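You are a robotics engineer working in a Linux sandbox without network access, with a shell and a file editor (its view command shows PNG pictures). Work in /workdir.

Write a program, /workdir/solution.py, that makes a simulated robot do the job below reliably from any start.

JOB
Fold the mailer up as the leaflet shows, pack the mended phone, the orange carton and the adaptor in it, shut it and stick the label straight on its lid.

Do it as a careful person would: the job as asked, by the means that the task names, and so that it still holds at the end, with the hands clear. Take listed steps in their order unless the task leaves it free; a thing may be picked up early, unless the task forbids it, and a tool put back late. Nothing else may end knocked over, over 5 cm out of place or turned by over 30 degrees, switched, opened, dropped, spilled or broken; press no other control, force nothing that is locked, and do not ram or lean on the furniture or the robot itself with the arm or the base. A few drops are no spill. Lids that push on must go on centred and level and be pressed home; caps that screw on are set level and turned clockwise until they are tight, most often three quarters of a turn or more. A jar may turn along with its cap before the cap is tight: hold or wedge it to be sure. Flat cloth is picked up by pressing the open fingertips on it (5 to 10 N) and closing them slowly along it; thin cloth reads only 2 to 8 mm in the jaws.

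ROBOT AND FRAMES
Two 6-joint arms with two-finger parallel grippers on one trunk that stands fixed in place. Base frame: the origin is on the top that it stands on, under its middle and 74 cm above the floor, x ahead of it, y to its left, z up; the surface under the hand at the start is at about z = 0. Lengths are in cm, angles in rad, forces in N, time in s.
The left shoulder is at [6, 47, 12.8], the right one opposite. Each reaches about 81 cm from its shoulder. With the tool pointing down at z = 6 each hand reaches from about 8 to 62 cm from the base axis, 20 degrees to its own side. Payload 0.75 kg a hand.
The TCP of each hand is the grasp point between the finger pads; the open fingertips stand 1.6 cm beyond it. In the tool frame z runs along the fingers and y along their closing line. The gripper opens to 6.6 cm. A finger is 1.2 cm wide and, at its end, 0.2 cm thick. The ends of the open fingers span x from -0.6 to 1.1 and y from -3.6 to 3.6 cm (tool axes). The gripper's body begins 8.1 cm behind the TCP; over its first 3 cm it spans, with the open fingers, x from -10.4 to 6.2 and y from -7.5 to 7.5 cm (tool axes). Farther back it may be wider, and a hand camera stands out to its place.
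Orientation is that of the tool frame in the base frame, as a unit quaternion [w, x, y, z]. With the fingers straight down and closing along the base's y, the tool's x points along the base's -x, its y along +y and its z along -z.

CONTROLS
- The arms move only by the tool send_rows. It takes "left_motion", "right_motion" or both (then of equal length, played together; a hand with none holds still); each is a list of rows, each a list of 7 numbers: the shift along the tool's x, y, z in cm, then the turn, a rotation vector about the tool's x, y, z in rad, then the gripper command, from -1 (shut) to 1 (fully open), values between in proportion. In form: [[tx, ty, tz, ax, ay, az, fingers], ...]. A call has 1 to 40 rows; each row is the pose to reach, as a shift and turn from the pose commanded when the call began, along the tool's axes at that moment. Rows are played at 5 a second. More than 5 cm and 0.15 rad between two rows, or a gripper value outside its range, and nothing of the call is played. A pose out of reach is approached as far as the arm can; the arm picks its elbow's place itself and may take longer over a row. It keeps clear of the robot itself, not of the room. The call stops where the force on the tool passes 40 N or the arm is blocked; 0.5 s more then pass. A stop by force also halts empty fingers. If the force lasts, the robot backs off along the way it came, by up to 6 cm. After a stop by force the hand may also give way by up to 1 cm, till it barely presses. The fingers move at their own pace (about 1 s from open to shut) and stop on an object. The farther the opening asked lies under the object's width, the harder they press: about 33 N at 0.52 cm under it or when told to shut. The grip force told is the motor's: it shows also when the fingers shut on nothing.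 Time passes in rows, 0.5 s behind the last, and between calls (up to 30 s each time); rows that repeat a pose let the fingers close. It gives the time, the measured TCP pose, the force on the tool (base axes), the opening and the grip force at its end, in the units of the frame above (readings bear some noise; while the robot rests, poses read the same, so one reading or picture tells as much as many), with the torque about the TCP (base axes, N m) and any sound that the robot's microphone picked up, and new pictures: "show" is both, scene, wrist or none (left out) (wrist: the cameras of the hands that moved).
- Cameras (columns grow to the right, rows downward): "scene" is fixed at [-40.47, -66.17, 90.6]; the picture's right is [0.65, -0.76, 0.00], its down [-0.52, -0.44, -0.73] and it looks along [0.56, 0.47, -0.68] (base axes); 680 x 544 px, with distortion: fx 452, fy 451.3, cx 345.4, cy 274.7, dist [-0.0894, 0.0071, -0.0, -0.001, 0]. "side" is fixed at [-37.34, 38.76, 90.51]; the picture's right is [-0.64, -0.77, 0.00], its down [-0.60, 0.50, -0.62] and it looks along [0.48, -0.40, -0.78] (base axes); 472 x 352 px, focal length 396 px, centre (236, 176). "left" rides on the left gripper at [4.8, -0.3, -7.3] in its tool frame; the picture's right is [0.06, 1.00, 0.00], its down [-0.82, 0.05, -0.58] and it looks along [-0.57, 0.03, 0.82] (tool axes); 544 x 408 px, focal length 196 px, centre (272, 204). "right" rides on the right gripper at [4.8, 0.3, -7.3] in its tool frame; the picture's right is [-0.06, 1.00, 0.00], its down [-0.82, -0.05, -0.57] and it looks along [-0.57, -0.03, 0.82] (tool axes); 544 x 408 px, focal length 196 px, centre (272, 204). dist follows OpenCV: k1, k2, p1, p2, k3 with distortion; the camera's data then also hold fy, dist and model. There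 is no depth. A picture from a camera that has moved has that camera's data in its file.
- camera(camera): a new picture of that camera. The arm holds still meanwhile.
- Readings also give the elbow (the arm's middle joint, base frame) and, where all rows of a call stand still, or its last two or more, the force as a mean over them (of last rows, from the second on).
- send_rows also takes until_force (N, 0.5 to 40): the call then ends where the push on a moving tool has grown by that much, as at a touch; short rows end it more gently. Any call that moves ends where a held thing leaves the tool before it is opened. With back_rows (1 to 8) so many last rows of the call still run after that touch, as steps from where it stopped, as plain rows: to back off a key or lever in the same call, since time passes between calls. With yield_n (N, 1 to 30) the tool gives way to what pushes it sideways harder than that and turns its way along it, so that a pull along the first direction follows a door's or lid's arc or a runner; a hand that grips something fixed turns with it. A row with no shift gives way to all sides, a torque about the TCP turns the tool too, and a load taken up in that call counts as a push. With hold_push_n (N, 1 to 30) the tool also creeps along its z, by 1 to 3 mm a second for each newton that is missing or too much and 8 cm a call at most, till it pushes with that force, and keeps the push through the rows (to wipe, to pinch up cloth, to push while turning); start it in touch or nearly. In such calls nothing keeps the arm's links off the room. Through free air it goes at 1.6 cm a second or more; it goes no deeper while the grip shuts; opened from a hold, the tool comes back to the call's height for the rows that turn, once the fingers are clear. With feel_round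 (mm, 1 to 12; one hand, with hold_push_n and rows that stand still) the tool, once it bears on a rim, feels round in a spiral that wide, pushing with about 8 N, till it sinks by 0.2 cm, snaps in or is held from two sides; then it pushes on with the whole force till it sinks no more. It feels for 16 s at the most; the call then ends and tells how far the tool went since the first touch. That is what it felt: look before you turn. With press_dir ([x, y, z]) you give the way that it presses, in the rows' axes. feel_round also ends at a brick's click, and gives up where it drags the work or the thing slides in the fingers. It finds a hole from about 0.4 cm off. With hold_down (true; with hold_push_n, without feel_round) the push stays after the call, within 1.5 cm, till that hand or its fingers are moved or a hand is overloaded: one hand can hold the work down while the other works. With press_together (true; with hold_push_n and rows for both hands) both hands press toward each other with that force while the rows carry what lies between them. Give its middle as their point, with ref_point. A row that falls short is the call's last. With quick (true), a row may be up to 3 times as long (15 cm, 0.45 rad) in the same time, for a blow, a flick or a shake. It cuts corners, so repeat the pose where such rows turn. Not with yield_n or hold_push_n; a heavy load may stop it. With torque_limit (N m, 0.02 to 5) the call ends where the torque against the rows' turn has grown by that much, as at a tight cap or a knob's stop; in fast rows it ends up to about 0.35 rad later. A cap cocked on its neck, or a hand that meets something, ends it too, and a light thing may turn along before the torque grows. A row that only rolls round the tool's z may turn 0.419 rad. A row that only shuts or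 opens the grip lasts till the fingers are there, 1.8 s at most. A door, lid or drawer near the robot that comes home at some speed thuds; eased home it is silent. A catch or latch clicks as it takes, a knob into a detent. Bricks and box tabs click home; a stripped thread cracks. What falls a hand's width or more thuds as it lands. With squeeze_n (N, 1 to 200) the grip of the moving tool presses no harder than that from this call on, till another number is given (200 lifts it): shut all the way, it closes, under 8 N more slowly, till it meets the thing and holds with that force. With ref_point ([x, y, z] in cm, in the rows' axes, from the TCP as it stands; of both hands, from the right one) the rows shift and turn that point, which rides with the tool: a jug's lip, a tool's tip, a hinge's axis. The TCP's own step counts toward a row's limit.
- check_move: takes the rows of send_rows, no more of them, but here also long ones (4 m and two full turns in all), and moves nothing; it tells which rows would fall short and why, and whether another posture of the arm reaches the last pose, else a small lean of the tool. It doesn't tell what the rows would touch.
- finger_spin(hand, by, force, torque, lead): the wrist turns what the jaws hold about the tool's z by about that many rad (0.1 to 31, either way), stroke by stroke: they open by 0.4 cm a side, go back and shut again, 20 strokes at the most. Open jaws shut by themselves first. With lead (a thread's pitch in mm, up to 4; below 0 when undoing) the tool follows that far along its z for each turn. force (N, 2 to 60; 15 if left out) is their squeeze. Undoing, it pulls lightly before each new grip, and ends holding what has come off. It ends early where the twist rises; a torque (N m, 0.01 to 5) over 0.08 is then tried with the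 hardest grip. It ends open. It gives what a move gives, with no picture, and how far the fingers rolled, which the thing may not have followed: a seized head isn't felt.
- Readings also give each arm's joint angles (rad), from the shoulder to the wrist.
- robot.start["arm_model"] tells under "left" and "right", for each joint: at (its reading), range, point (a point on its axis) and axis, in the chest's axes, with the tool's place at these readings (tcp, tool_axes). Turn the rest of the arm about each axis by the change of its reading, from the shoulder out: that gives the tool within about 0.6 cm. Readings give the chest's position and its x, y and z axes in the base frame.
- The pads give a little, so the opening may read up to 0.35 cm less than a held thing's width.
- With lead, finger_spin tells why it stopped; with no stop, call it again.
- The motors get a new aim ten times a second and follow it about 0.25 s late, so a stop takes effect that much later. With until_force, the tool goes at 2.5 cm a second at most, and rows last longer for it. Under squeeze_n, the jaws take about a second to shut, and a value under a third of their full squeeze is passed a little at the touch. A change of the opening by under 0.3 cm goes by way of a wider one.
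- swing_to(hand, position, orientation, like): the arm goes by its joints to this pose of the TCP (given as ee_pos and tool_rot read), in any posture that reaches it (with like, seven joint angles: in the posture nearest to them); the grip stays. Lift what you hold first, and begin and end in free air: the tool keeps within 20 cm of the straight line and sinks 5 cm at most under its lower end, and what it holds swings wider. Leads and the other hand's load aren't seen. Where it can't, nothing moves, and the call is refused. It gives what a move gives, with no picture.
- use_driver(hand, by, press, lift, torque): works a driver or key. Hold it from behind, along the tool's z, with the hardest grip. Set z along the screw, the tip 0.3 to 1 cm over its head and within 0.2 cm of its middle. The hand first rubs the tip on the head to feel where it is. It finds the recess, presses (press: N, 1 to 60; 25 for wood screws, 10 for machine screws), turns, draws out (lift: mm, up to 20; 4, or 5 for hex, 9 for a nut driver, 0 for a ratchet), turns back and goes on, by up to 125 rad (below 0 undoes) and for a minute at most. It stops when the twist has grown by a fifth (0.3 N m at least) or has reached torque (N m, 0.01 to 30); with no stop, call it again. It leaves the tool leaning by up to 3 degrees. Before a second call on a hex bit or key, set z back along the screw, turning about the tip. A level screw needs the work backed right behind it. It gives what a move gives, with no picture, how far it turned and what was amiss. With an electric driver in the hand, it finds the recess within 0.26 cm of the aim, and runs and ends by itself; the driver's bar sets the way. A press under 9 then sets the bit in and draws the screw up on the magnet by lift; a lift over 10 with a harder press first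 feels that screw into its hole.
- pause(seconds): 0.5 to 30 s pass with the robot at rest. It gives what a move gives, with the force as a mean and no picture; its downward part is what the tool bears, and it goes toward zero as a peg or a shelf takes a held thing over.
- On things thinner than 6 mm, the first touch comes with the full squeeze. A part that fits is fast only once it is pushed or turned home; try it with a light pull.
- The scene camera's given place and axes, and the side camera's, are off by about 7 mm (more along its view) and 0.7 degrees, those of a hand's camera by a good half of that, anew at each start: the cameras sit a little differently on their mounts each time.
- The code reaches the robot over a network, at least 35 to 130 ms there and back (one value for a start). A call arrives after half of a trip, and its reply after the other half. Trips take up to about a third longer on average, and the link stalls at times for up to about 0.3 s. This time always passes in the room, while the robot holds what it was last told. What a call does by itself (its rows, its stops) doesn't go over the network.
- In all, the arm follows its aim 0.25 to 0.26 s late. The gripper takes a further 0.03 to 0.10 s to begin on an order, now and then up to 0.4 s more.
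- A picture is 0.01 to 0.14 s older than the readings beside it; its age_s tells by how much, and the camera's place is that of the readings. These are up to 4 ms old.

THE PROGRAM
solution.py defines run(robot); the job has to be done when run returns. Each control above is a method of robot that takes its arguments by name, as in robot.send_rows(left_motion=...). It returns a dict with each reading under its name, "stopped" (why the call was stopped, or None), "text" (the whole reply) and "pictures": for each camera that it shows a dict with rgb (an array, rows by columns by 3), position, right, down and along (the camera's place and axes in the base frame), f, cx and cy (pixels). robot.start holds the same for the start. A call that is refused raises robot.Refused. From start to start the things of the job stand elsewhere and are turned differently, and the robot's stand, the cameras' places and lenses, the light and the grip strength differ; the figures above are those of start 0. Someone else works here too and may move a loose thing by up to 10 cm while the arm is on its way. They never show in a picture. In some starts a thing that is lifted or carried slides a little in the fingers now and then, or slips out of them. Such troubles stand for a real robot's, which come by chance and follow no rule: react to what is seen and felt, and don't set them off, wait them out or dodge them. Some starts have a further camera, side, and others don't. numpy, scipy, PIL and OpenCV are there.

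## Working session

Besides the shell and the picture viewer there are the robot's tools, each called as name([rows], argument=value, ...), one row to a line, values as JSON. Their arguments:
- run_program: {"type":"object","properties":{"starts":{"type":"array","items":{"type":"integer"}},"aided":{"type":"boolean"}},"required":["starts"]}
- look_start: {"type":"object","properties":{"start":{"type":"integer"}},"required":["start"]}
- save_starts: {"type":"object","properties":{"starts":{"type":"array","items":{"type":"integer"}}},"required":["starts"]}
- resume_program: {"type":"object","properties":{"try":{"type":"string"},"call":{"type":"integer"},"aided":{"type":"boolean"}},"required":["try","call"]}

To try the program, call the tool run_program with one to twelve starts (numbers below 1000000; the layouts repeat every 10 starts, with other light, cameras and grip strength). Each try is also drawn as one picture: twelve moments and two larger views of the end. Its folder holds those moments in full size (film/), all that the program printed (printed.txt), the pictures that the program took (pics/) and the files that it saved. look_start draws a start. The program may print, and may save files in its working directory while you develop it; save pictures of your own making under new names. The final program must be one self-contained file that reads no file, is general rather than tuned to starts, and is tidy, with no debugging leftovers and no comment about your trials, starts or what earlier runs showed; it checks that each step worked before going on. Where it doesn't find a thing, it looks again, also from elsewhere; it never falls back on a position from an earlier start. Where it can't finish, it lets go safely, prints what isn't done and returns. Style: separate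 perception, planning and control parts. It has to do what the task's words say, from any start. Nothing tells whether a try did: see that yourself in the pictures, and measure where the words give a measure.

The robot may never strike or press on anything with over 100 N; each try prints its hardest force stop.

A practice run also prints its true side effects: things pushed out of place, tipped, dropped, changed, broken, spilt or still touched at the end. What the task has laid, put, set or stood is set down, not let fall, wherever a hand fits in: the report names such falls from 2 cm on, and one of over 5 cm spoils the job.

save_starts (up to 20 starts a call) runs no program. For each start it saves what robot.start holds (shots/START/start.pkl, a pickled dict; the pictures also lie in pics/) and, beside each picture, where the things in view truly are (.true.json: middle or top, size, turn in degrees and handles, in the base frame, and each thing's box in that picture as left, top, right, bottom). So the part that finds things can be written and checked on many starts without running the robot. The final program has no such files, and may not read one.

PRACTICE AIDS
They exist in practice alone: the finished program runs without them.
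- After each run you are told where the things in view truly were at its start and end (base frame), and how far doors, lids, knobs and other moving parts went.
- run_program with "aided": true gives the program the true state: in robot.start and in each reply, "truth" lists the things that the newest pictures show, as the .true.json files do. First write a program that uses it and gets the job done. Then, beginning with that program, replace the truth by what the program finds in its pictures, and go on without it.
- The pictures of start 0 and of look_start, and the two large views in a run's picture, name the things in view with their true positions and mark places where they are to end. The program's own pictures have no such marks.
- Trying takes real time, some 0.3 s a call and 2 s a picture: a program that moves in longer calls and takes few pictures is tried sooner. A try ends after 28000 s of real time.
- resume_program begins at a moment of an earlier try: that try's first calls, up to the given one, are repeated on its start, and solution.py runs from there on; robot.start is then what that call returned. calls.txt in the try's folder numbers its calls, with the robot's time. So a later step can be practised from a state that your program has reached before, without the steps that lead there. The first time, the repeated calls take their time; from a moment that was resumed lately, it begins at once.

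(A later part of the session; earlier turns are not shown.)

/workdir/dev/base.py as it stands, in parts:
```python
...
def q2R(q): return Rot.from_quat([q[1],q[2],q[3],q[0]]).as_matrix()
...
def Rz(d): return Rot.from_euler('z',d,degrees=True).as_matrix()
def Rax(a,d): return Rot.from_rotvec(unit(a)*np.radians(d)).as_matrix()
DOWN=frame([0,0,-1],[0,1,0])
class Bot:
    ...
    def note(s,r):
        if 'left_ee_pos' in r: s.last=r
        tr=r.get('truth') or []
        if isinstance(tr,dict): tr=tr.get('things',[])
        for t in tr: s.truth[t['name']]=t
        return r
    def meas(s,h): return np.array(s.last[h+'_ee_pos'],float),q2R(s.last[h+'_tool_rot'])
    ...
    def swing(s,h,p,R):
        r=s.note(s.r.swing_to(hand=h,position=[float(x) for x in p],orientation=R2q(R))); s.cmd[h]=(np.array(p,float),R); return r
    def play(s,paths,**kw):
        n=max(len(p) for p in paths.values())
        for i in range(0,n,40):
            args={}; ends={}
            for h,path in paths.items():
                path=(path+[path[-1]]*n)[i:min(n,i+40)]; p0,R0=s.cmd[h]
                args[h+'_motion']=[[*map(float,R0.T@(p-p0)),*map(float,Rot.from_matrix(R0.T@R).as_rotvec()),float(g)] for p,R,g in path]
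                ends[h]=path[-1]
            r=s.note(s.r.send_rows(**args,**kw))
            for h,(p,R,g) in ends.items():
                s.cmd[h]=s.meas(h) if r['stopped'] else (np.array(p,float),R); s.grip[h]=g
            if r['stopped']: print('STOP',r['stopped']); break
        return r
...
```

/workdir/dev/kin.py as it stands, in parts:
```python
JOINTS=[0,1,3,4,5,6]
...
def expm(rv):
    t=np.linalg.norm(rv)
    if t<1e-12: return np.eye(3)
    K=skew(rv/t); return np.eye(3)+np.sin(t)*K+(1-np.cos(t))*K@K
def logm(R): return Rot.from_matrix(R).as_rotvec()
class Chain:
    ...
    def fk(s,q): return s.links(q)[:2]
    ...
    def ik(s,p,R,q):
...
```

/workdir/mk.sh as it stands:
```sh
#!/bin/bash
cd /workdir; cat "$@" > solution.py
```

```bash
cd /workdir; cat > dev/model.py <<'E'
CARD=0.3
def _panels():
    P={'base':(None,None,None,[(-6.15,-10.3),(6.15,-10.3),(6.15,10.3),(-6.15,10.3)])}
    P['front']=('base',(-6.15,0),(0,1),[(-6.15,-10),(-6.15,10),(-13.25,10),(-13.25,1.1),(-12.5,0.8),(-12.15,0),(-12.5,-0.8),(-13.25,-1.1),(-13.25,-10)])
    P['back']=('base',(6.15,0),(0,-1),[(6.15,-10),(13.25,-10),(13.25,10),(6.15,10)])
    P['lid']=('back',(13.25,0),(0,-1),[(13.25,-9.2),(25.2,-9.2),(25.2,9.2),(13.25,9.2)])
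    P['tuck']=('lid',(25.2,0),(0,-1),[(25.2,-8.8),(29.7,-8.8),(31.1,-8.2),(31.65,-6.8),(31.65,6.8),(31.1,8.2),(29.7,8.8),(25.2,8.8)])
    ear=[(6.5,10),(12.95,10),(12.8,13.2),(11.4,15.7),(6.9,15.7),(6.5,15.2)]
    for n,s in (('L',1),('R',-1)):
        def side(poly,su=1): return [(su*u,s*v) for u,v in poly][::s*su]
        P['outer'+n]=('base',(0,s*10.3),(s,0),side([(-6.3,10.3),(6.3,10.3),(6.3,17.4),(-6.3,17.4)]))
        P['top'+n]=('outer'+n,(0,s*17.4),(s,0),side([(-5.8,17.4),(5.8,17.4),(5.8,18.1),(-5.8,18.1)]))
        P['inner'+n]=('top'+n,(0,s*18.1),(s,0),side([(-5.8,18.1),(5.8,18.1),(5.5,24.85),(-5.5,24.85)]))
        P['fear'+n]=('front',(0,s*10),(s,0),side(ear,-1))
        P['bear'+n]=('back',(0,s*10),(s,0),side(ear))
        P['wing'+n]=('lid',(0,s*9.2),(s,0),side([(13.5,9.2),(24.55,9.2),(22.3,15.4),(18.5,15.4),(16.5,14.3),(15,12.8),(14,11.2)]))
    return P
PANELS=_panels()
def panel_frames(ang):
    F={'base':(np.eye(3),np.zeros(3))}
    for n,(par,pt,ax,_) in PANELS.items():
        if par:
            R,t=F[par]; Rj=expm(np.array([ax[0],ax[1],0.])*np.radians(ang.get(n,0))); c=np.array([pt[0],pt[1],CARD/2])
            F[n]=(R@Rj,t+R@(c-Rj@c))
    return F
def _samples():
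    pts=[];tan=[];own=[]
    for k,(n,(_,_,_,poly)) in enumerate(PANELS.items()):
        poly=np.array(poly,float)
        for a,b in zip(poly,np.roll(poly,-1,0)):
            L=np.linalg.norm(b-a); m=int(round(L/0.6))
            for i in range(m):
                pts.append([*(a+(b-a)*(i+.5)/m),0]); tan.append([*((b-a)/L),0]); own.append(k)
    return np.array(pts),np.array(tan),np.array(own)
EDGE_P,EDGE_T,EDGE_OWN=_samples()
class Cam:
    def __init__(s,pic):
        s.rgb=pic['rgb']; s.p=np.array(pic['position'],float)
        s.R=Rot.from_matrix(np.array([pic['right'],pic['down'],pic['along']],float).T).as_matrix()
        s.f=np.array([pic['f'],pic.get('fy',pic['f'])]); s.c=np.array([pic['cx'],pic['cy']])-0.5
        s.dist=np.array(pic['dist'],float) if pic.get('dist') is not None else np.zeros(5)
    def pix(s,Xc):
        x=Xc[...,:2]/np.maximum(Xc[...,2:],0.5); k1,k2,p1,p2,k3=s.dist
        r2=np.minimum((x*x).sum(-1,keepdims=True),2.5); xy=x[...,:1]*x[...,1:]
        x=x*(1+k1*r2+k2*r2**2+k3*r2**3)+2*xy*[p1,p2]+(r2+2*x*x)*[p2,p1]
        return x*s.f+s.c
    def proj(s,X,pose=None):
        p,R=pose or (s.p,s.R); return s.pix((np.asarray(X,float)-p)@R)
def draw(cam,pose,ang,sc=2):
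    im=cv2.resize(cv2.cvtColor(cam.rgb,cv2.COLOR_RGB2BGR),None,fx=sc,fy=sc,interpolation=cv2.INTER_CUBIC)
    F=panel_frames(ang)
    for n,(_,_,_,poly) in PANELS.items():
        X=np.c_[poly,np.full(len(poly),CARD)]@F[n][0].T+F[n][1]
        if (((X-pose[0])@pose[1])[:,2]<1).any(): continue
        cv2.polylines(im,[np.round(((cam.proj(X,pose)+.5)*sc-.5)*16).astype(np.int32)],True,(255,255,0),1,cv2.LINE_AA,4)
    return im
E
cat > an2.py <<'E'
exec(open('dev/base.py').read()); exec(open('dev/kin.py').read()); exec(open('dev/model.py').read())
import sys
from scipy.ndimage import map_coordinates
def truepose(tr):
    T={t['name']:t for t in tr}
    return T
def fitflat(cam,pose):
    f=cv2.GaussianBlur(cam.rgb.astype(np.float32),(0,0),0.7)+4
    gr=np.log(f[...,1]/f[...,0]); br=np.log(f[...,2]/f[...,0]); lum=f.mean(2)
    p,R=pose; H,W=gr.shape
    mask=np.zeros((1000,1000),np.uint8)
    for n,(_,_,_,poly) in PANELS.items(): cv2.fillPoly(mask,[np.round(np.array(poly)*10+500).astype(np.int32)],1)
    N=np.c_[EDGE_T[:,1],-EDGE_T[:,0],np.zeros(len(EDGE_T))]
    o=np.round((EDGE_P+N*0.7)[:,:2]*10+500).astype(int); keep=mask[o[:,1],o[:,0]]==0
    P0,T0,N0=EDGE_P[keep],EDGE_T[keep],N[keep]
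    for rng,sig in ((30,12),(20,6),(10,3),(5,1.2),(4,.7),(3,.5)):
        P=P0.copy(); P[:,2]=np.where(((p-P)*N0).sum(1)>0,0,CARD)
        x=cam.proj(P,(p,R)); t=cam.proj(P+T0*.1,(p,R))-x; t/=np.linalg.norm(t,axis=1)[:,None]+1e-9
        n=np.c_[t[:,1],-t[:,0]]; n*=np.sign(((cam.proj(P+N0*.1,(p,R))-x)*n).sum(1))[:,None]
        s=np.arange(-rng-3,rng+3.1,.5); S=x[:,None]+n[:,None]*s[:,None]
        g=map_coordinates(gr,[S[...,1],S[...,0]],order=1,cval=np.nan); l=map_coordinates(lum,[S[...,1],S[...,0]],order=1,cval=0)
        d=g[:,4:-8]-g[:,8:-4]; ok=(l[:,:-12]>70)&(l[:,12:]>55)&(g[:,:-12]-g[:,12:]>0.18)&(g[:,:-12]<-0.12)
        d=np.where(ok,np.nan_to_num(d),0); k=(d*np.exp(-.5*(s[6:-6]/rng)**2)).argmax(1); i=np.arange(len(k)); kk=np.clip(k,1,d.shape[1]-2)
        a,b,c=d[i,kk-1],d[i,kk],d[i,kk+1]; off=s[6:-6][kk]+.5*np.clip(.5*(a-c)/np.minimum(a-2*b+c,-1e-6),-1,1)
        good=(b>0.1)&(((P-p)@R)[:,2]>3)
        if good.sum()<30: return None
        Pg,ng,tg=P[good],n[good],(x+n*off[:,None])[good]
        for it in range(5):
            def res(d): return ((cam.proj(Pg,(p+d[:3],expm(d[3:])@R))-tg)*ng).sum(1)
            r=res(np.zeros(6)); J=np.array([(res(np.eye(6)[j]*1e-4)-r)/1e-4 for j in range(6)]).T
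            w=1/(1+(r/sig)**2)**2/sig**2*.25
            Pr=np.diag([1/1.5**2]*3+[1/.08**2]*3); e=np.r_[p-pose[0],logm(R@pose[1].T)]
            A=J.T@(J*w[:,None])+Pr; dd=-np.linalg.solve(A,J.T@(w*r)+Pr@e); p=p+dd[:3]; R=expm(dd[3:])@R
    return p,R,np.linalg.inv(A),(np.abs(r)<1).sum(),len(r),Pg,r
if __name__=='__main__':
  D=pickle.load(open(sys.argv[1]+'/log.pkl','rb')); out=[]; ims=[]
  T0={t['name']:t for t in D['start']['truth']}; c=np.array(T0['mailer']['centre']); d=np.array(T0['mailer tuck flap']['handles'][0])-c; A=Rz(np.degrees(np.arctan2(d[1],d[0]))); c[2]=0
  for k,e in enumerate(D['log']):
    T={t['name']:t for t in e['read']['truth']}
    if 'mailer' in T and np.abs(np.array(T['mailer']['centre'][:2])-c[:2]).max()>0.05: print('moved',k); break
    cam=Cam(e['pic']); h=e['h']
    r=fitflat(cam,(A.T@(cam.p-c),A.T@cam.R))
    if r is None: continue
    p,R=A@r[0]+c,A@r[1]
    pt,Rt=np.array(e['read'][h+'_ee_pos']),q2R(e['read'][h+'_tool_rot']); dR=R@cam.R.T
    print(k,h[0],r[3],r[4],'dcam',p-cam.p,'dtcp',p+dR@(pt-cam.p)-pt,'rot',np.degrees(logm(dR)),'sd',np.sqrt(np.diag(r[2])[:3]),np.array(e['read'][h+'_joint angles'])[JOINTS])
    ims.append(draw(cam,r[:2],{},1)); out.append(dict(e,fit=(p,R,r[2],r[3],r[4]),res=r[5:]))
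  pickle.dump(dict(D,log=out,A=A),open(sys.argv[1]+'/fit.pkl','wb'))
  cv2.imwrite('pics/a.png',np.vstack([np.hstack(ims[0:3]),np.hstack(ims[3:6])]))
E
python3 an2.py runs/004_start4
```

```text
0 l 61 75 dcam [-0.08  0.78 -2.06] dtcp [ 0.25  0.8  -1.94] rot [ 0.48 -2.09 -0.9 ] sd [0.06 0.11 0.03] [1.07 0.21 1.77 0.   1.17 2.1 ]
1 l 154 191 dcam [-0.52 -0.71 -2.52] dtcp [-0.29 -0.47 -2.61] rot [ 1.65 -1.86 -0.79] sd [0.04 0.03 0.03] [0.86 0.34 1.6  0.62 1.46 0.37]
2 l 144 149 dcam [ 0.   -1.43 -1.9 ] dtcp [ 0.34 -1.31 -1.89] rot [ 0.9  -2.52  0.39] sd [0.08 0.13 0.03] [ 1.19  0.73  0.61  0.06  1.72 -0.01]
3 l 102 110 dcam [ 0.45  0.25 -2.15] dtcp [ 0.7   0.34 -1.97] rot [ 0.48 -2.04  0.38] sd [0.06 0.2  0.1 ] [ 1.27  1.04  0.27 -0.    1.84  1.55]
4 l 125 147 dcam [ 0.61 -0.26 -2.09] dtcp [ 0.84 -0.12 -1.94] rot [ 1.23 -1.84 -0.25] sd [0.1  0.1  0.15] [ 0.96 -0.01  1.67  0.13  1.3   1.14]
5 l 221 234 dcam [-0.25 -2.02 -0.96] dtcp [-0.26 -1.98 -1.06] rot [ 0.53 -2.25 -0.95] sd [0.04 0.04 0.04] [ 1.13 -0.3   2.33  0.28  0.47 -1.02]
6 l 99 126 dcam [ 0.71 -0.42 -1.94] dtcp [ 0.93 -0.37 -1.82] rot [ 1.01 -1.98 -1.07] sd [0.04 0.03 0.06] [ 1.    0.3   1.7  -0.    1.15  0.51]
7 l 209 226 dcam [-0.16 -1.25 -2.34] dtcp [ 0.03 -1.09 -2.42] rot [ 1.5  -1.96 -0.57] sd [0.07 0.06 0.05] [1.05 0.09 1.77 0.74 1.11 0.5 ]
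8 l 129 131 dcam [-0.07 -2.15 -1.06] dtcp [ 0.05 -2.13 -1.06] rot [ 0.5  -2.5  -0.63] sd [0.25 0.19 0.16] [ 1.25  0.18  1.61 -0.3   0.83 -0.41]
9 l 123 127 dcam [-0.3  -1.75 -1.68] dtcp [ 0.06 -1.63 -1.75] rot [ 1.01 -2.47  0.66] sd [0.18 0.12 0.06] [ 1.18  0.91  0.28 -0.07  1.8  -0.56]
10 l 103 111 dcam [ 0.77 -0.85 -1.74] dtcp [ 0.97 -0.75 -1.65] rot [ 1.18 -1.99 -0.39] sd [0.2  0.1  0.19] [ 0.92  0.19  1.54 -0.02  1.26  0.18]
11 l 165 185 dcam [-0.49 -1.72 -1.39] dtcp [-0.37 -1.6  -1.64] rot [ 1.72 -2.05 -0.21] sd [0.06 0.04 0.06] [ 0.8   0.17  1.66  0.59  1.2  -0.83]
12 l 100 109 dcam [ 0.83 -0.73 -1.72] dtcp [ 0.95 -0.71 -1.64] rot [ 0.99 -1.73 -1.02] sd [0.05 0.04 0.07] [ 0.88  0.25  1.81 -0.01  0.91  0.19]
13 l 112 119 dcam [ 0.75 -0.83 -0.7 ] dtcp [ 0.68 -1.06 -0.66] rot [ 0.72 -0.49 -1.8 ] sd [0.27 0.32 0.08] [ 1.38  0.29  2.14 -1.65  0.52  2.81]
moved 14
```

View /workdir/pics/a.png

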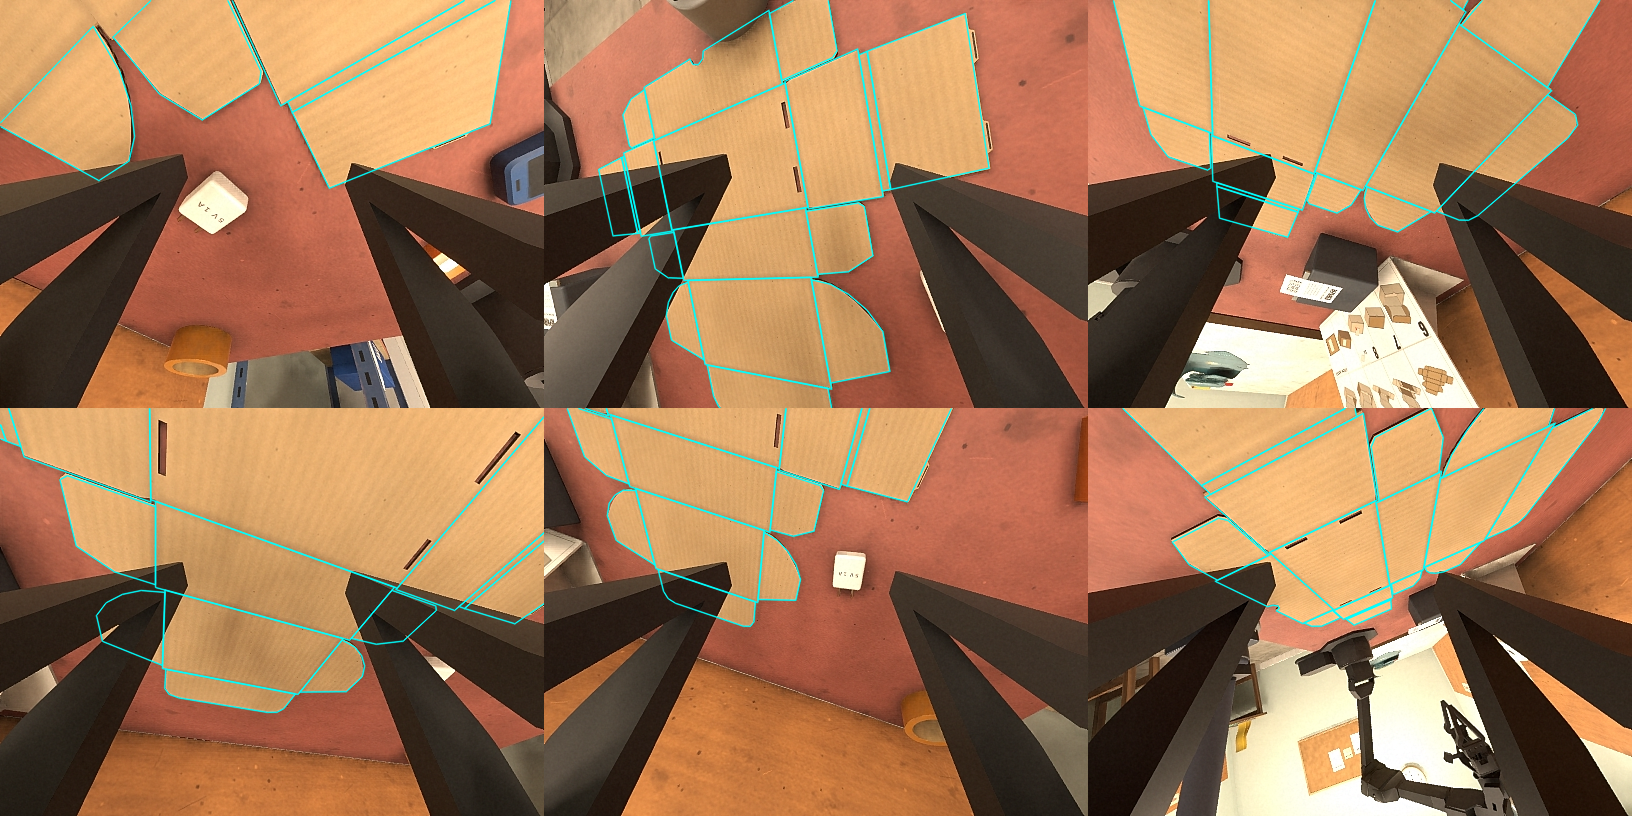

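```bash
cd /workdir; cat > an3.py <<'E'
exec(open('dev/base.py').read()); exec(open('dev/kin.py').read()); exec(open('dev/model.py').read())
ims=[]
for s in range(20):
    st=pickle.load(open(f'shots/{s}/start.pkl','rb')); o=[]
    for h in('left','right'):
        c=Cam(st['pictures'][h]); p,R=np.array(st[h+'_ee_pos']),q2R(st[h+'_tool_rot'])
        o+=[R.T@(c.p-p),R.T@c.R[:,2],c.f[0],c.rgb.shape[:2],c.dist[0]]
        if s<6:
            im=cv2.cvtColor((255*(c.rgb/255.)**.6).astype(np.uint8),cv2.COLOR_RGB2BGR)
            for y in(-3.3,3.3):
                for x in(-.35,.85): cv2.circle(im,tuple(np.round(c.proj(p+R@[x,y,1.6])).astype(int)),2,(0,255,0),-1)
            ims.append(im[100:])
    if s<10: print(s,*o)
cv2.imwrite('pics/a.png',np.vstack([np.hstack(ims[i:i+3]) for i in(0,3,6,9)]))
E
python3 an3.py
```

```text
0 [ 4.78 -0.22 -7.31] [-0.57  0.03  0.82] 196.1 (408, 544) 0.0 [ 4.75  0.32 -7.35] [-0.57 -0.04  0.82] 196.1 (408, 544) 0.0
1 [ 4.83 -0.21 -7.32] [-0.57  0.03  0.82] 196.1 (408, 544) 0.0 [ 4.77  0.33 -7.35] [-0.57 -0.04  0.82] 196.1 (408, 544) 0.0
2 [ 4.76 -0.34 -7.31] [-0.57  0.04  0.82] 196.1 (408, 544) 0.0 [ 4.77  0.28 -7.37] [-0.57 -0.03  0.82] 196.1 (408, 544) 0.0
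3 [ 4.87 -0.32 -7.3 ] [-0.57  0.03  0.82] 196.1 (408, 544) 0.0 [ 4.82  0.28 -7.36] [-0.57 -0.03  0.82] 196.1 (408, 544) 0.0
4 [ 4.76 -0.36 -7.3 ] [-0.58  0.04  0.82] 196.1 (408, 544) 0.0 [ 4.81  0.26 -7.36] [-0.57 -0.03  0.82] 196.1 (408, 544) 0.0
5 [ 4.71 -0.23 -7.31] [-0.57  0.03  0.82] 196.1 (408, 544) 0.0 [ 4.74  0.25 -7.35] [-0.57 -0.04  0.82] 196.1 (408, 544) 0.0
6 [ 4.84 -0.27 -7.33] [-0.57  0.03  0.82] 196.1 (408, 544) 0.0 [ 4.76  0.3  -7.33] [-0.57 -0.03  0.82] 196.1 (408, 544) 0.0
7 [ 4.69 -0.29 -7.32] [-0.57  0.04  0.82] 196.1 (408, 544) 0.0 [ 4.75  0.27 -7.34] [-0.57 -0.03  0.82] 196.1 (408, 544) 0.0
8 [ 4.86 -0.32 -7.34] [-0.57  0.03  0.82] 196.1 (408, 544) 0.0 [ 4.78  0.32 -7.32] [-0.57 -0.04  0.82] 196.1 (408, 544) 0.0
9 [ 4.71 -0.23 -7.32] [-0.57  0.04  0.82] 196.1 (408, 544) 0.0 [ 4.72  0.29 -7.35] [-0.57 -0.03  0.82] 196.1 (408, 544) 0.0
```

View /workdir/pics/a.png

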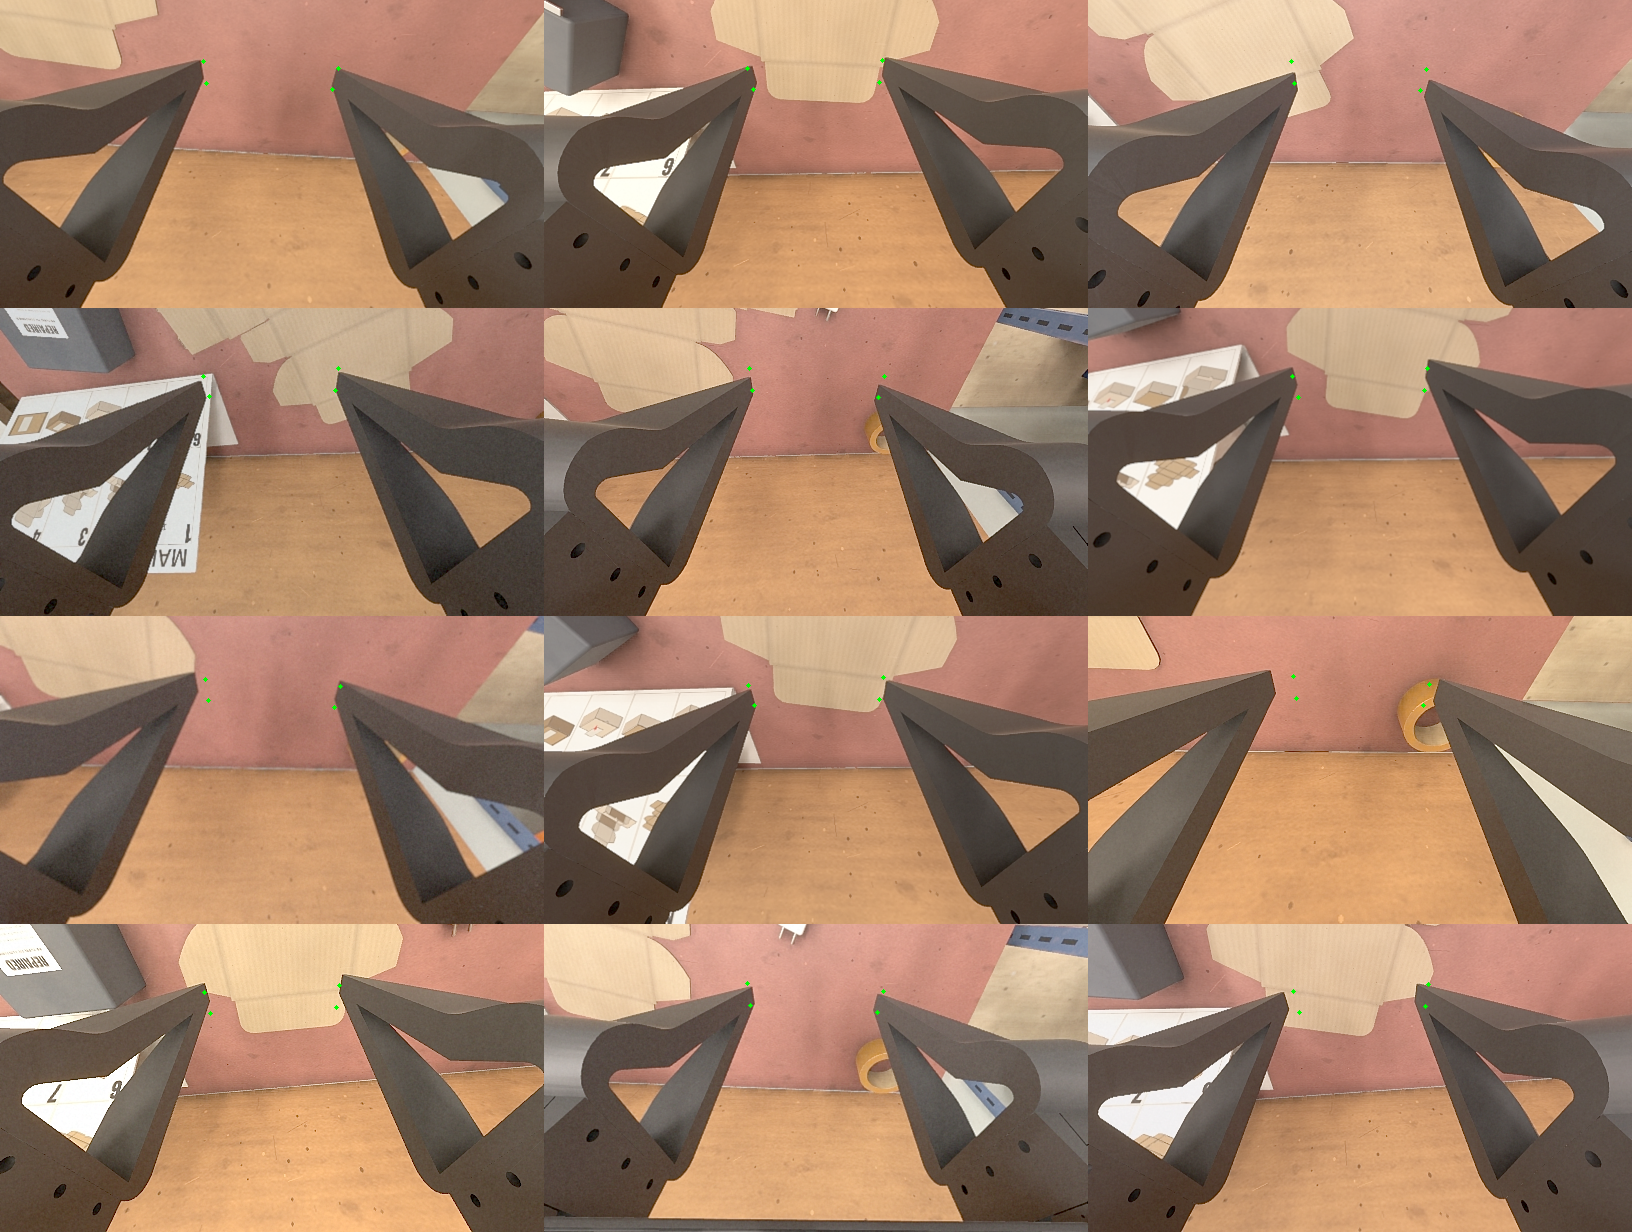

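```bash
cd /workdir; python3 - <<'E'
s=open('dev/base.py').read()
s=s.replace("        if 'left_ee_pos' in r: s.last=r\n","""        if 'left_ee_pos' in r: s.last=r
        odd=[l for l in r['text'].split('\\n') if not l.startswith(('clock','left_','right_','chest','left joints allow','right joints allow'))]
        if odd: print('   >>',' | '.join(odd)[:400])
""").replace("if r['stopped']: print('STOP',r['stopped']); break","if r['stopped']: break")
open('dev/base.py','w').write(s)
E
cat > dev/e3.py <<'E'
def run(robot):
    b=Bot(robot); rng=np.random.default_rng(2); log=[]
    c=np.array(b.truth['mailer']['centre'])
    for h,o,sg in (('left','right',1),('right','left',-1)):
        ch=Chain(robot.start,h)
        b.swing(o,[26,-sg*36,28],DOWN)
        b.swing(h,[24,sg*10,22],DOWN)
        q=ch.ik(*b.cmd[h],ch.q0); n=0
        while n<30:
            p=np.array([rng.uniform(16,36),c[1]+sg*rng.uniform(-8,20),rng.uniform(9,22)])
            yaw=rng.uniform(-100,100)-sg*50
            a=rng.uniform(-80,80)-sg*70; tilt=rng.uniform(0,45) if n%3 else 0
            d=np.array([np.cos(np.radians(a)),np.sin(np.radians(a)),0])
            R=Rax(np.cross(d,[0,0,1]),tilt)@Rz(yaw)@DOWN
            if (p-R[:,2]*20)[0]<10 or (p+R@[-10.4,0,-9])[2]<8: continue
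            q1=ch.ik(p,R,ch.q0)
            if (q1<ch.lim[:,0]+.3).any() or (q1>ch.lim[:,1]-.3).any() or np.linalg.norm(ch.fk(q1)[0]-p)>.1 or abs(q1[3])>1.3: continue
            m=int(np.abs(q1-q).max()/.06)+2
            path=[(*ch.fk(q+(q1-q)*k/m),1 if n%5 else rng.uniform(-1,1)) for k in range(1,m+1)]
            if min(w[0][2] for w in path)<6: continue
            r=b.play({h:path}); r1={k:v for k,v in r.items() if k!='pictures'}
            pic=b.cam(h); n+=1
            qm=np.array(b.last[h+'_joint angles'])[JOINTS]
            print(h[0],q1,'err',((qm-q1)*1000).round(),'dq',q1-q)
            log.append(dict(h=h,cmd=b.cmd[h],qc=q1,qprev=q,r1=r1,read={k:v for k,v in b.last.items() if k not in('pictures',)},pic=pic))
            q=q1
            if np.abs(qm-q1).max()>.06:
                b.swing(h,[24,sg*10,22],DOWN); q=ch.ik(*b.cmd[h],ch.q0)
        b.swing(h,[24,sg*10,24],DOWN)
    pickle.dump(dict(start=robot.start,log=log,truth=b.truth),open('log.pkl','wb'))
E
./mk.sh dev/base.py dev/kin.py dev/e3.py
```

```text
(no output)
```

run_program(starts=[14], aided=true)

```text
start 14: the program ran to its end; ended at 307 s after 129 calls; force stops 0; side effects: none; picture: runs/005_start14/film.png
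truly, at the start (base frame, cm): mailer middle [17.5, -6.2, 0.2], turned -90.0 degrees; mended phone middle [5.6, 23.2, 0.8], turned -80.0 degrees; mailer inside top [17.9, -6.2, 0.3], turned -90.0 degrees; orange carton middle [15.2, 32.7, 0.8], turned -48.0 degrees; adaptor middle [33.2, 15.6, 1.1], turned -78.0 degrees; label middle [29.4, -33.5, 7.5], turned -90.0 degrees; mailer lid middle [36.8, -6.2, 0.2], turned to -0.0 degrees (shut 90.0, open 0.0); mailer right lid wing middle [36.8, -18.0, 0.2], turned to 0.0 degrees (shut 90.0, open 0.0); mailer back wall middle [27.3, -6.2, 0.2], turned to -0.0 degrees (shut 90.0, open 0.0); mailer right back ear middle [27.1, -18.9, 0.2], turned to 0.0 degrees (shut 90.0, open 0.0); mailer tuck flap middle [46.0, -6.2, 0.2], turned to -0.0 degrees (shut 90.0, open 0.0); mailer left lid wing middle [36.8, 5.7, 0.2], turned to 0.0 degrees (shut 90.0, open 0.0); mailer right outer wall middle [17.5, -20.1, 0.2], turned to 0.0 degrees (shut 90.0, open 0.0); mailer left back ear middle [27.1, 6.6, 0.2], turned to 0.0 degrees (shut 90.0, open 0.0); label feeder middle [33.2, -33.4, 3.8], turned -90.0 degrees; mailer right wall top middle [17.5, -23.9, 0.2], turned to 0.0 degrees (shut 90.0, open 0.0)
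truly, at the end (base frame, cm): mailer middle [17.5, -6.2, 0.2], turned -90.0 degrees; mended phone middle [5.6, 23.2, 0.8], turned -80.0 degrees; mailer inside top [17.9, -6.2, 0.3], turned -90.0 degrees; orange carton middle [15.2, 32.7, 0.8], turned -48.0 degrees; adaptor middle [33.2, 15.6, 1.1], turned -78.0 degrees; label middle [29.4, -33.5, 7.5], turned -90.0 degrees; mailer back wall middle [27.3, -6.2, 0.2], turned to -0.0 degrees (shut 90.0, open 0.0); mailer right back ear middle [27.1, -18.9, 0.2], turned to 0.0 degrees (shut 90.0, open 0.0); mailer right outer wall middle [17.5, -20.1, 0.2], turned to 0.0 degrees (shut 90.0, open 0.0); mailer lid middle [36.8, -6.2, 0.2], turned to -0.0 degrees (shut 90.0, open 0.0); mailer right wall top middle [17.5, -23.9, 0.2], turned to 0.0 degrees (shut 90.0, open 0.0); mailer right lid wing middle [36.8, -18.0, 0.2], turned to 0.0 degrees (shut 90.0, open 0.0); mailer front wall middle [7.9, -6.1, 0.2], turned to 0.0 degrees (shut 90.0, open 0.0); mailer left back ear middle [27.1, 6.6, 0.2], turned to 0.0 degrees (shut 90.0, open 0.0); mailer right front ear middle [8.0, -18.9, 0.2], turned to -0.0 degrees (shut 90.0, open 0.0); mailer left outer wall middle [17.6, 7.7, 0.2], turned to 0.0 degrees (shut 90.0, open 0.0)
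truly, parts that move: mailer lid turns from 90 (shut) to 0 (open) degrees: -0 at the start, -0 to -0 on the way, -0 at the end; mailer right lid wing turns from 90 (shut) to 0 (open) degrees: 0 at the start, 0 to 0 on the way, 0 at the end; mailer back wall turns from 90 (shut) to 0 (open) degrees: -0 at the start, -0 to -0 on the way, -0 at the end; mailer right back ear turns from 90 (shut) to 0 (open) degrees: 0 at the start, 0 to 0 on the way, 0 at the end; mailer tuck flap turns from 90 (shut) to 0 (open) degrees: -0 at the start, -0 to -0 on the way, -0 at the end; mailer left lid wing turns from 90 (shut) to 0 (open) degrees: 0 at the start, 0 to 0 on the way, 0 at the end; mailer right outer wall turns from 90 (shut) to 0 (open) degrees: 0 at the start, 0 to 0 on the way, 0 at the end; mailer left back ear turns from 90 (shut) to 0 (open) degrees: 0 at the start, 0 to 0 on the way, 0 at the end
-3.] dq [-0.1  -0.29  0.26 -0.13  0.06  1.38]
   >> taken
r [ 0.67  0.23  1.38  0.4   1.6  -0.63] err [  2.  27.   7.  -5. -10.   5.] dq [-0.25 -0.16  0.12  0.4   0.11 -0.78]
   >> taken
r [ 1.12  0.3   1.61 -0.58  0.66  0.01] err [-0.  6. -2.  7. 10. -4.] dq [ 0.46  0.07  0.24 -0.98 -0.95  0.64]
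   >> taken
r [1.13 0.6  1.08 0.   1.46 1.5 ] err [-2.  4. 18. -3. -5. -4.] dq [ 0.    0.3  -0.53  0.58  0.81  1.49]
   >> taken
r [0.96 0.46 1.36 0.17 1.03 1.03] err [ 1. 36. -4. -9. 10.  7.] dq [-0.17 -0.14  0.28  0.17 -0.43 -0.47]
   >> taken
r [1.17 0.44 1.05 0.02 1.64 0.37] err [  1.  26.  26.   3. -11.   8.] dq [ 0.21 -0.01 -0.31 -0.15  0.61 -0.65]
   >> taken
r [ 1.11  0.24  1.35 -0.    1.55 -0.44] err [ 3. 26.  6. -2.  1.  6.] dq [-0.06 -0.2   0.3  -0.02 -0.09 -0.81]
   >> taken
r [ 0.8  -0.01  1.89  0.65  1.36  0.79] err [ 0. 24.  0. -7.  4. -7.] dq [-0.31 -0.25  0.54  0.65 -0.19  1.23]
   >> taken
r [1.08 0.44 1.34 0.24 1.18 0.98] err [ 0.  4. 18.  2.  2. -0.] dq [ 0.28  0.45 -0.54 -0.41 -0.18  0.19]
   >> taken
r [ 1.05 -0.3   2.13  0.    1.32  1.69] err [ 4. 14.  2.  2. -2. -6.] dq [-0.03 -0.75  0.78 -0.24  0.14  0.71]
   >> taken
r [ 1.29  0.17  1.95 -0.89  0.93  0.27] err [-2.  6. 12.  9.  8.  4.] dq [ 0.24  0.48 -0.18 -0.9  -0.39 -1.42]
   >> taken
r [ 0.73 -0.26  2.11  0.36  0.73 -1.61] err [  4.  20.   2. -10.   3.   3.] dq [-0.56 -0.43  0.16  1.25 -0.21 -1.88]
   >> taken
r [ 1.07  0.64  1.05 -0.    1.45 -0.81] err [ 0. -0. 24.  1. -9. -6.] dq [ 0.33  0.9  -1.05 -0.36  0.72  0.8 ]
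   >> taken
r [ 0.78  0.19  1.72  0.62  0.81 -1.43] err [  1.  31.  -5. -14.  11.  11.] dq [-0.29 -0.45  0.67  0.62 -0.64 -0.63]
   >> taken
r [ 0.96 -0.59  2.35 -0.03  0.66 -1.3 ] err [ -5.  16.  -1.  10.   6. -11.] dq [ 0.19 -0.78  0.63 -0.65 -0.15  0.13]
   >> taken
r [ 1.1   0.    1.6  -0.    1.54 -0.27] err [-1. -1. 19. -5. -7. -3.] dq [ 0.14  0.59 -0.75  0.03  0.87  1.03]
   >> taken
r [ 1.07 -0.04  1.89  0.07  1.05 -0.45] err [ 3. 23.  1. -3.  3.  5.] dq [-0.03 -0.04  0.28  0.07 -0.48 -0.17]
   >> taken
r [ 1.23  0.31  1.28 -0.39  1.32 -0.8 ] err [-1.  4. 17.  4. -1.  4.] dq [ 0.16  0.35 -0.61 -0.46  0.27 -0.35]
   >> taken
r [1.1  0.34 1.41 0.   1.39 1.06] err [ 4.  8.  2. -6.  1. -3.] dq [-0.14  0.03  0.13  0.39  0.07  1.86]
   >> taken
r [1.11 0.27 1.65 0.26 0.85 1.32] err [-1. 29.  1. -3.  6.  1.] dq [ 0.01 -0.07  0.24  0.26 -0.54  0.25]
   >> taken
r [ 1.45  0.01  1.94 -0.81  1.23  1.86] err [-3. 25. -4. 10. -3. -1.] dq [ 0.34 -0.26  0.3  -1.07  0.38  0.55]
```

```bash
cd /workdir; cut -c1-330 runs/005*/printed.txt | head -40
```

```text
   >> taken
l [ 0.98  0.18  1.51 -0.    1.46 -0.27] err [-1.  9. -1.  2.  5.  2.] dq [-0.13 -0.    0.14 -0.   -0.14 -1.38]
   >> taken
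l [ 1.01  0.46  1.38  0.57  1.3  -1.41] err [ -1.   4.  19. -10.  -0.   8.] dq [ 0.03  0.29 -0.13  0.57 -0.16 -1.15]
   >> taken
l [ 1.3   0.09  1.63 -0.47  1.36  0.11] err [-4. 28. -3. 10.  1. -8.] dq [ 0.29 -0.37  0.24 -1.04  0.06  1.52]
   >> taken
l [ 1.1   0.82  0.66 -0.    1.66 -0.92] err [  2.  -5.  39.  -4. -17.   8.] dq [-0.2   0.73 -0.96  0.47  0.29 -1.03]
   >> taken
l [ 1.27  0.22  1.6  -0.36  1.01  2.07] err [-3. 30.  2.  5.  3. -7.] dq [ 0.17 -0.6   0.94 -0.36 -0.65  2.98]
   >> taken
l [ 1.21  0.3   1.27 -0.23  1.19 -0.58] err [ 3.  4. 20.  0. -1.  5.] dq [-0.06  0.08 -0.33  0.13  0.18 -2.64]
   >> taken
l [ 1.05  0.7   0.62 -0.    1.82 -0.15] err [-0.  6. 20. -3. -4. -5.] dq [-0.16  0.4  -0.66  0.23  0.63  0.42]
   >> taken
l [ 0.97 -0.03  2.18  0.11  0.43  1.35] err [ 2. 23. -1.  3.  5. -4.] dq [-0.07 -0.74  1.57  0.11 -1.39  1.51]
   >> taken
l [ 1.    0.44  1.46  0.73  1.35 -1.45] err [-1.  4. 17. -8. -2.  6.] dq [ 0.03  0.47 -0.73  0.63  0.92 -2.81]
   >> taken
l [ 1.22  0.01  1.61 -0.    1.52 -0.54] err [-5. 28. -4.  3. -2. -7.] dq [ 0.22 -0.43  0.15 -0.73  0.17  0.91]
   >> taken
l [ 1.23  0.12  1.94 -0.21  0.61  0.4 ] err [ -4.   2.   1.   9.   1. -12.] dq [ 0.01  0.11  0.34 -0.21 -0.91  0.94]
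   >> taken
l [ 1.31  0.1   1.86 -0.68  0.76  2.28] err [-3. 22. 15.  7. -3. -5.] dq [ 0.07 -0.02 -0.09 -0.47  0.15  1.88]
   >> taken
l [1.35 0.9  0.57 0.   1.67 1.63] err [-0.  5. 19. -3. -4.  4.] dq [ 0.05  0.8  -1.29  0.68  0.91 -0.65]
   >> taken
l [ 1.14 -0.1   1.94  0.46  0.92  1.48] err [ 2. 26. -1. -4.  4. -1.] dq [-0.22 -1.    1.37  0.46 -0.75 -0.15]
   >> taken
l [1.03 0.15 1.75 0.09 1.12 0.01] err [ 2.  5. 11.  1.  5.  2.] dq [-0.11  0.25 -0.19 -0.37  0.2  -1.47]
   >> taken
l [ 1.3   0.06  1.55 -0.    1.54 -0.73] err [-0. 27. 15.  1. -0. 10.] dq [ 0.26 -0.09 -0.2  -0.09  0.42 -0.74]
   >> taken
l [ 1.36  0.13  1.7  -0.08  0.99 -0.38] err [-1.  4. -1. -1.  7. -2.] dq [ 0.06  0.07  0.15 -0.08 -0.55  0.35]
   >> taken
l [ 0.67  0.14  1.89  0.83  1.08 -0.1 ] err [  3.   4.  -1. -11.  -3.   2.] dq [-0.69  0.01  0.2   0.92  0.09  0.28]
   >> taken
l [ 1.17  0.21  1.56 -0.    1.37 -0.48] err [-2.  4. 17.  3. -4.  2.] dq [ 0.5   0.07 -0.33 -0.84  0.29 -0.38]
   >> taken
l [ 1.18  0.25  1.7   0.08  1.08 -0.47] err [ 2.  4. -1. -9.  8.  3.] dq [ 0.01  0.04  0.13  0.08 -0.29  0.01]
```

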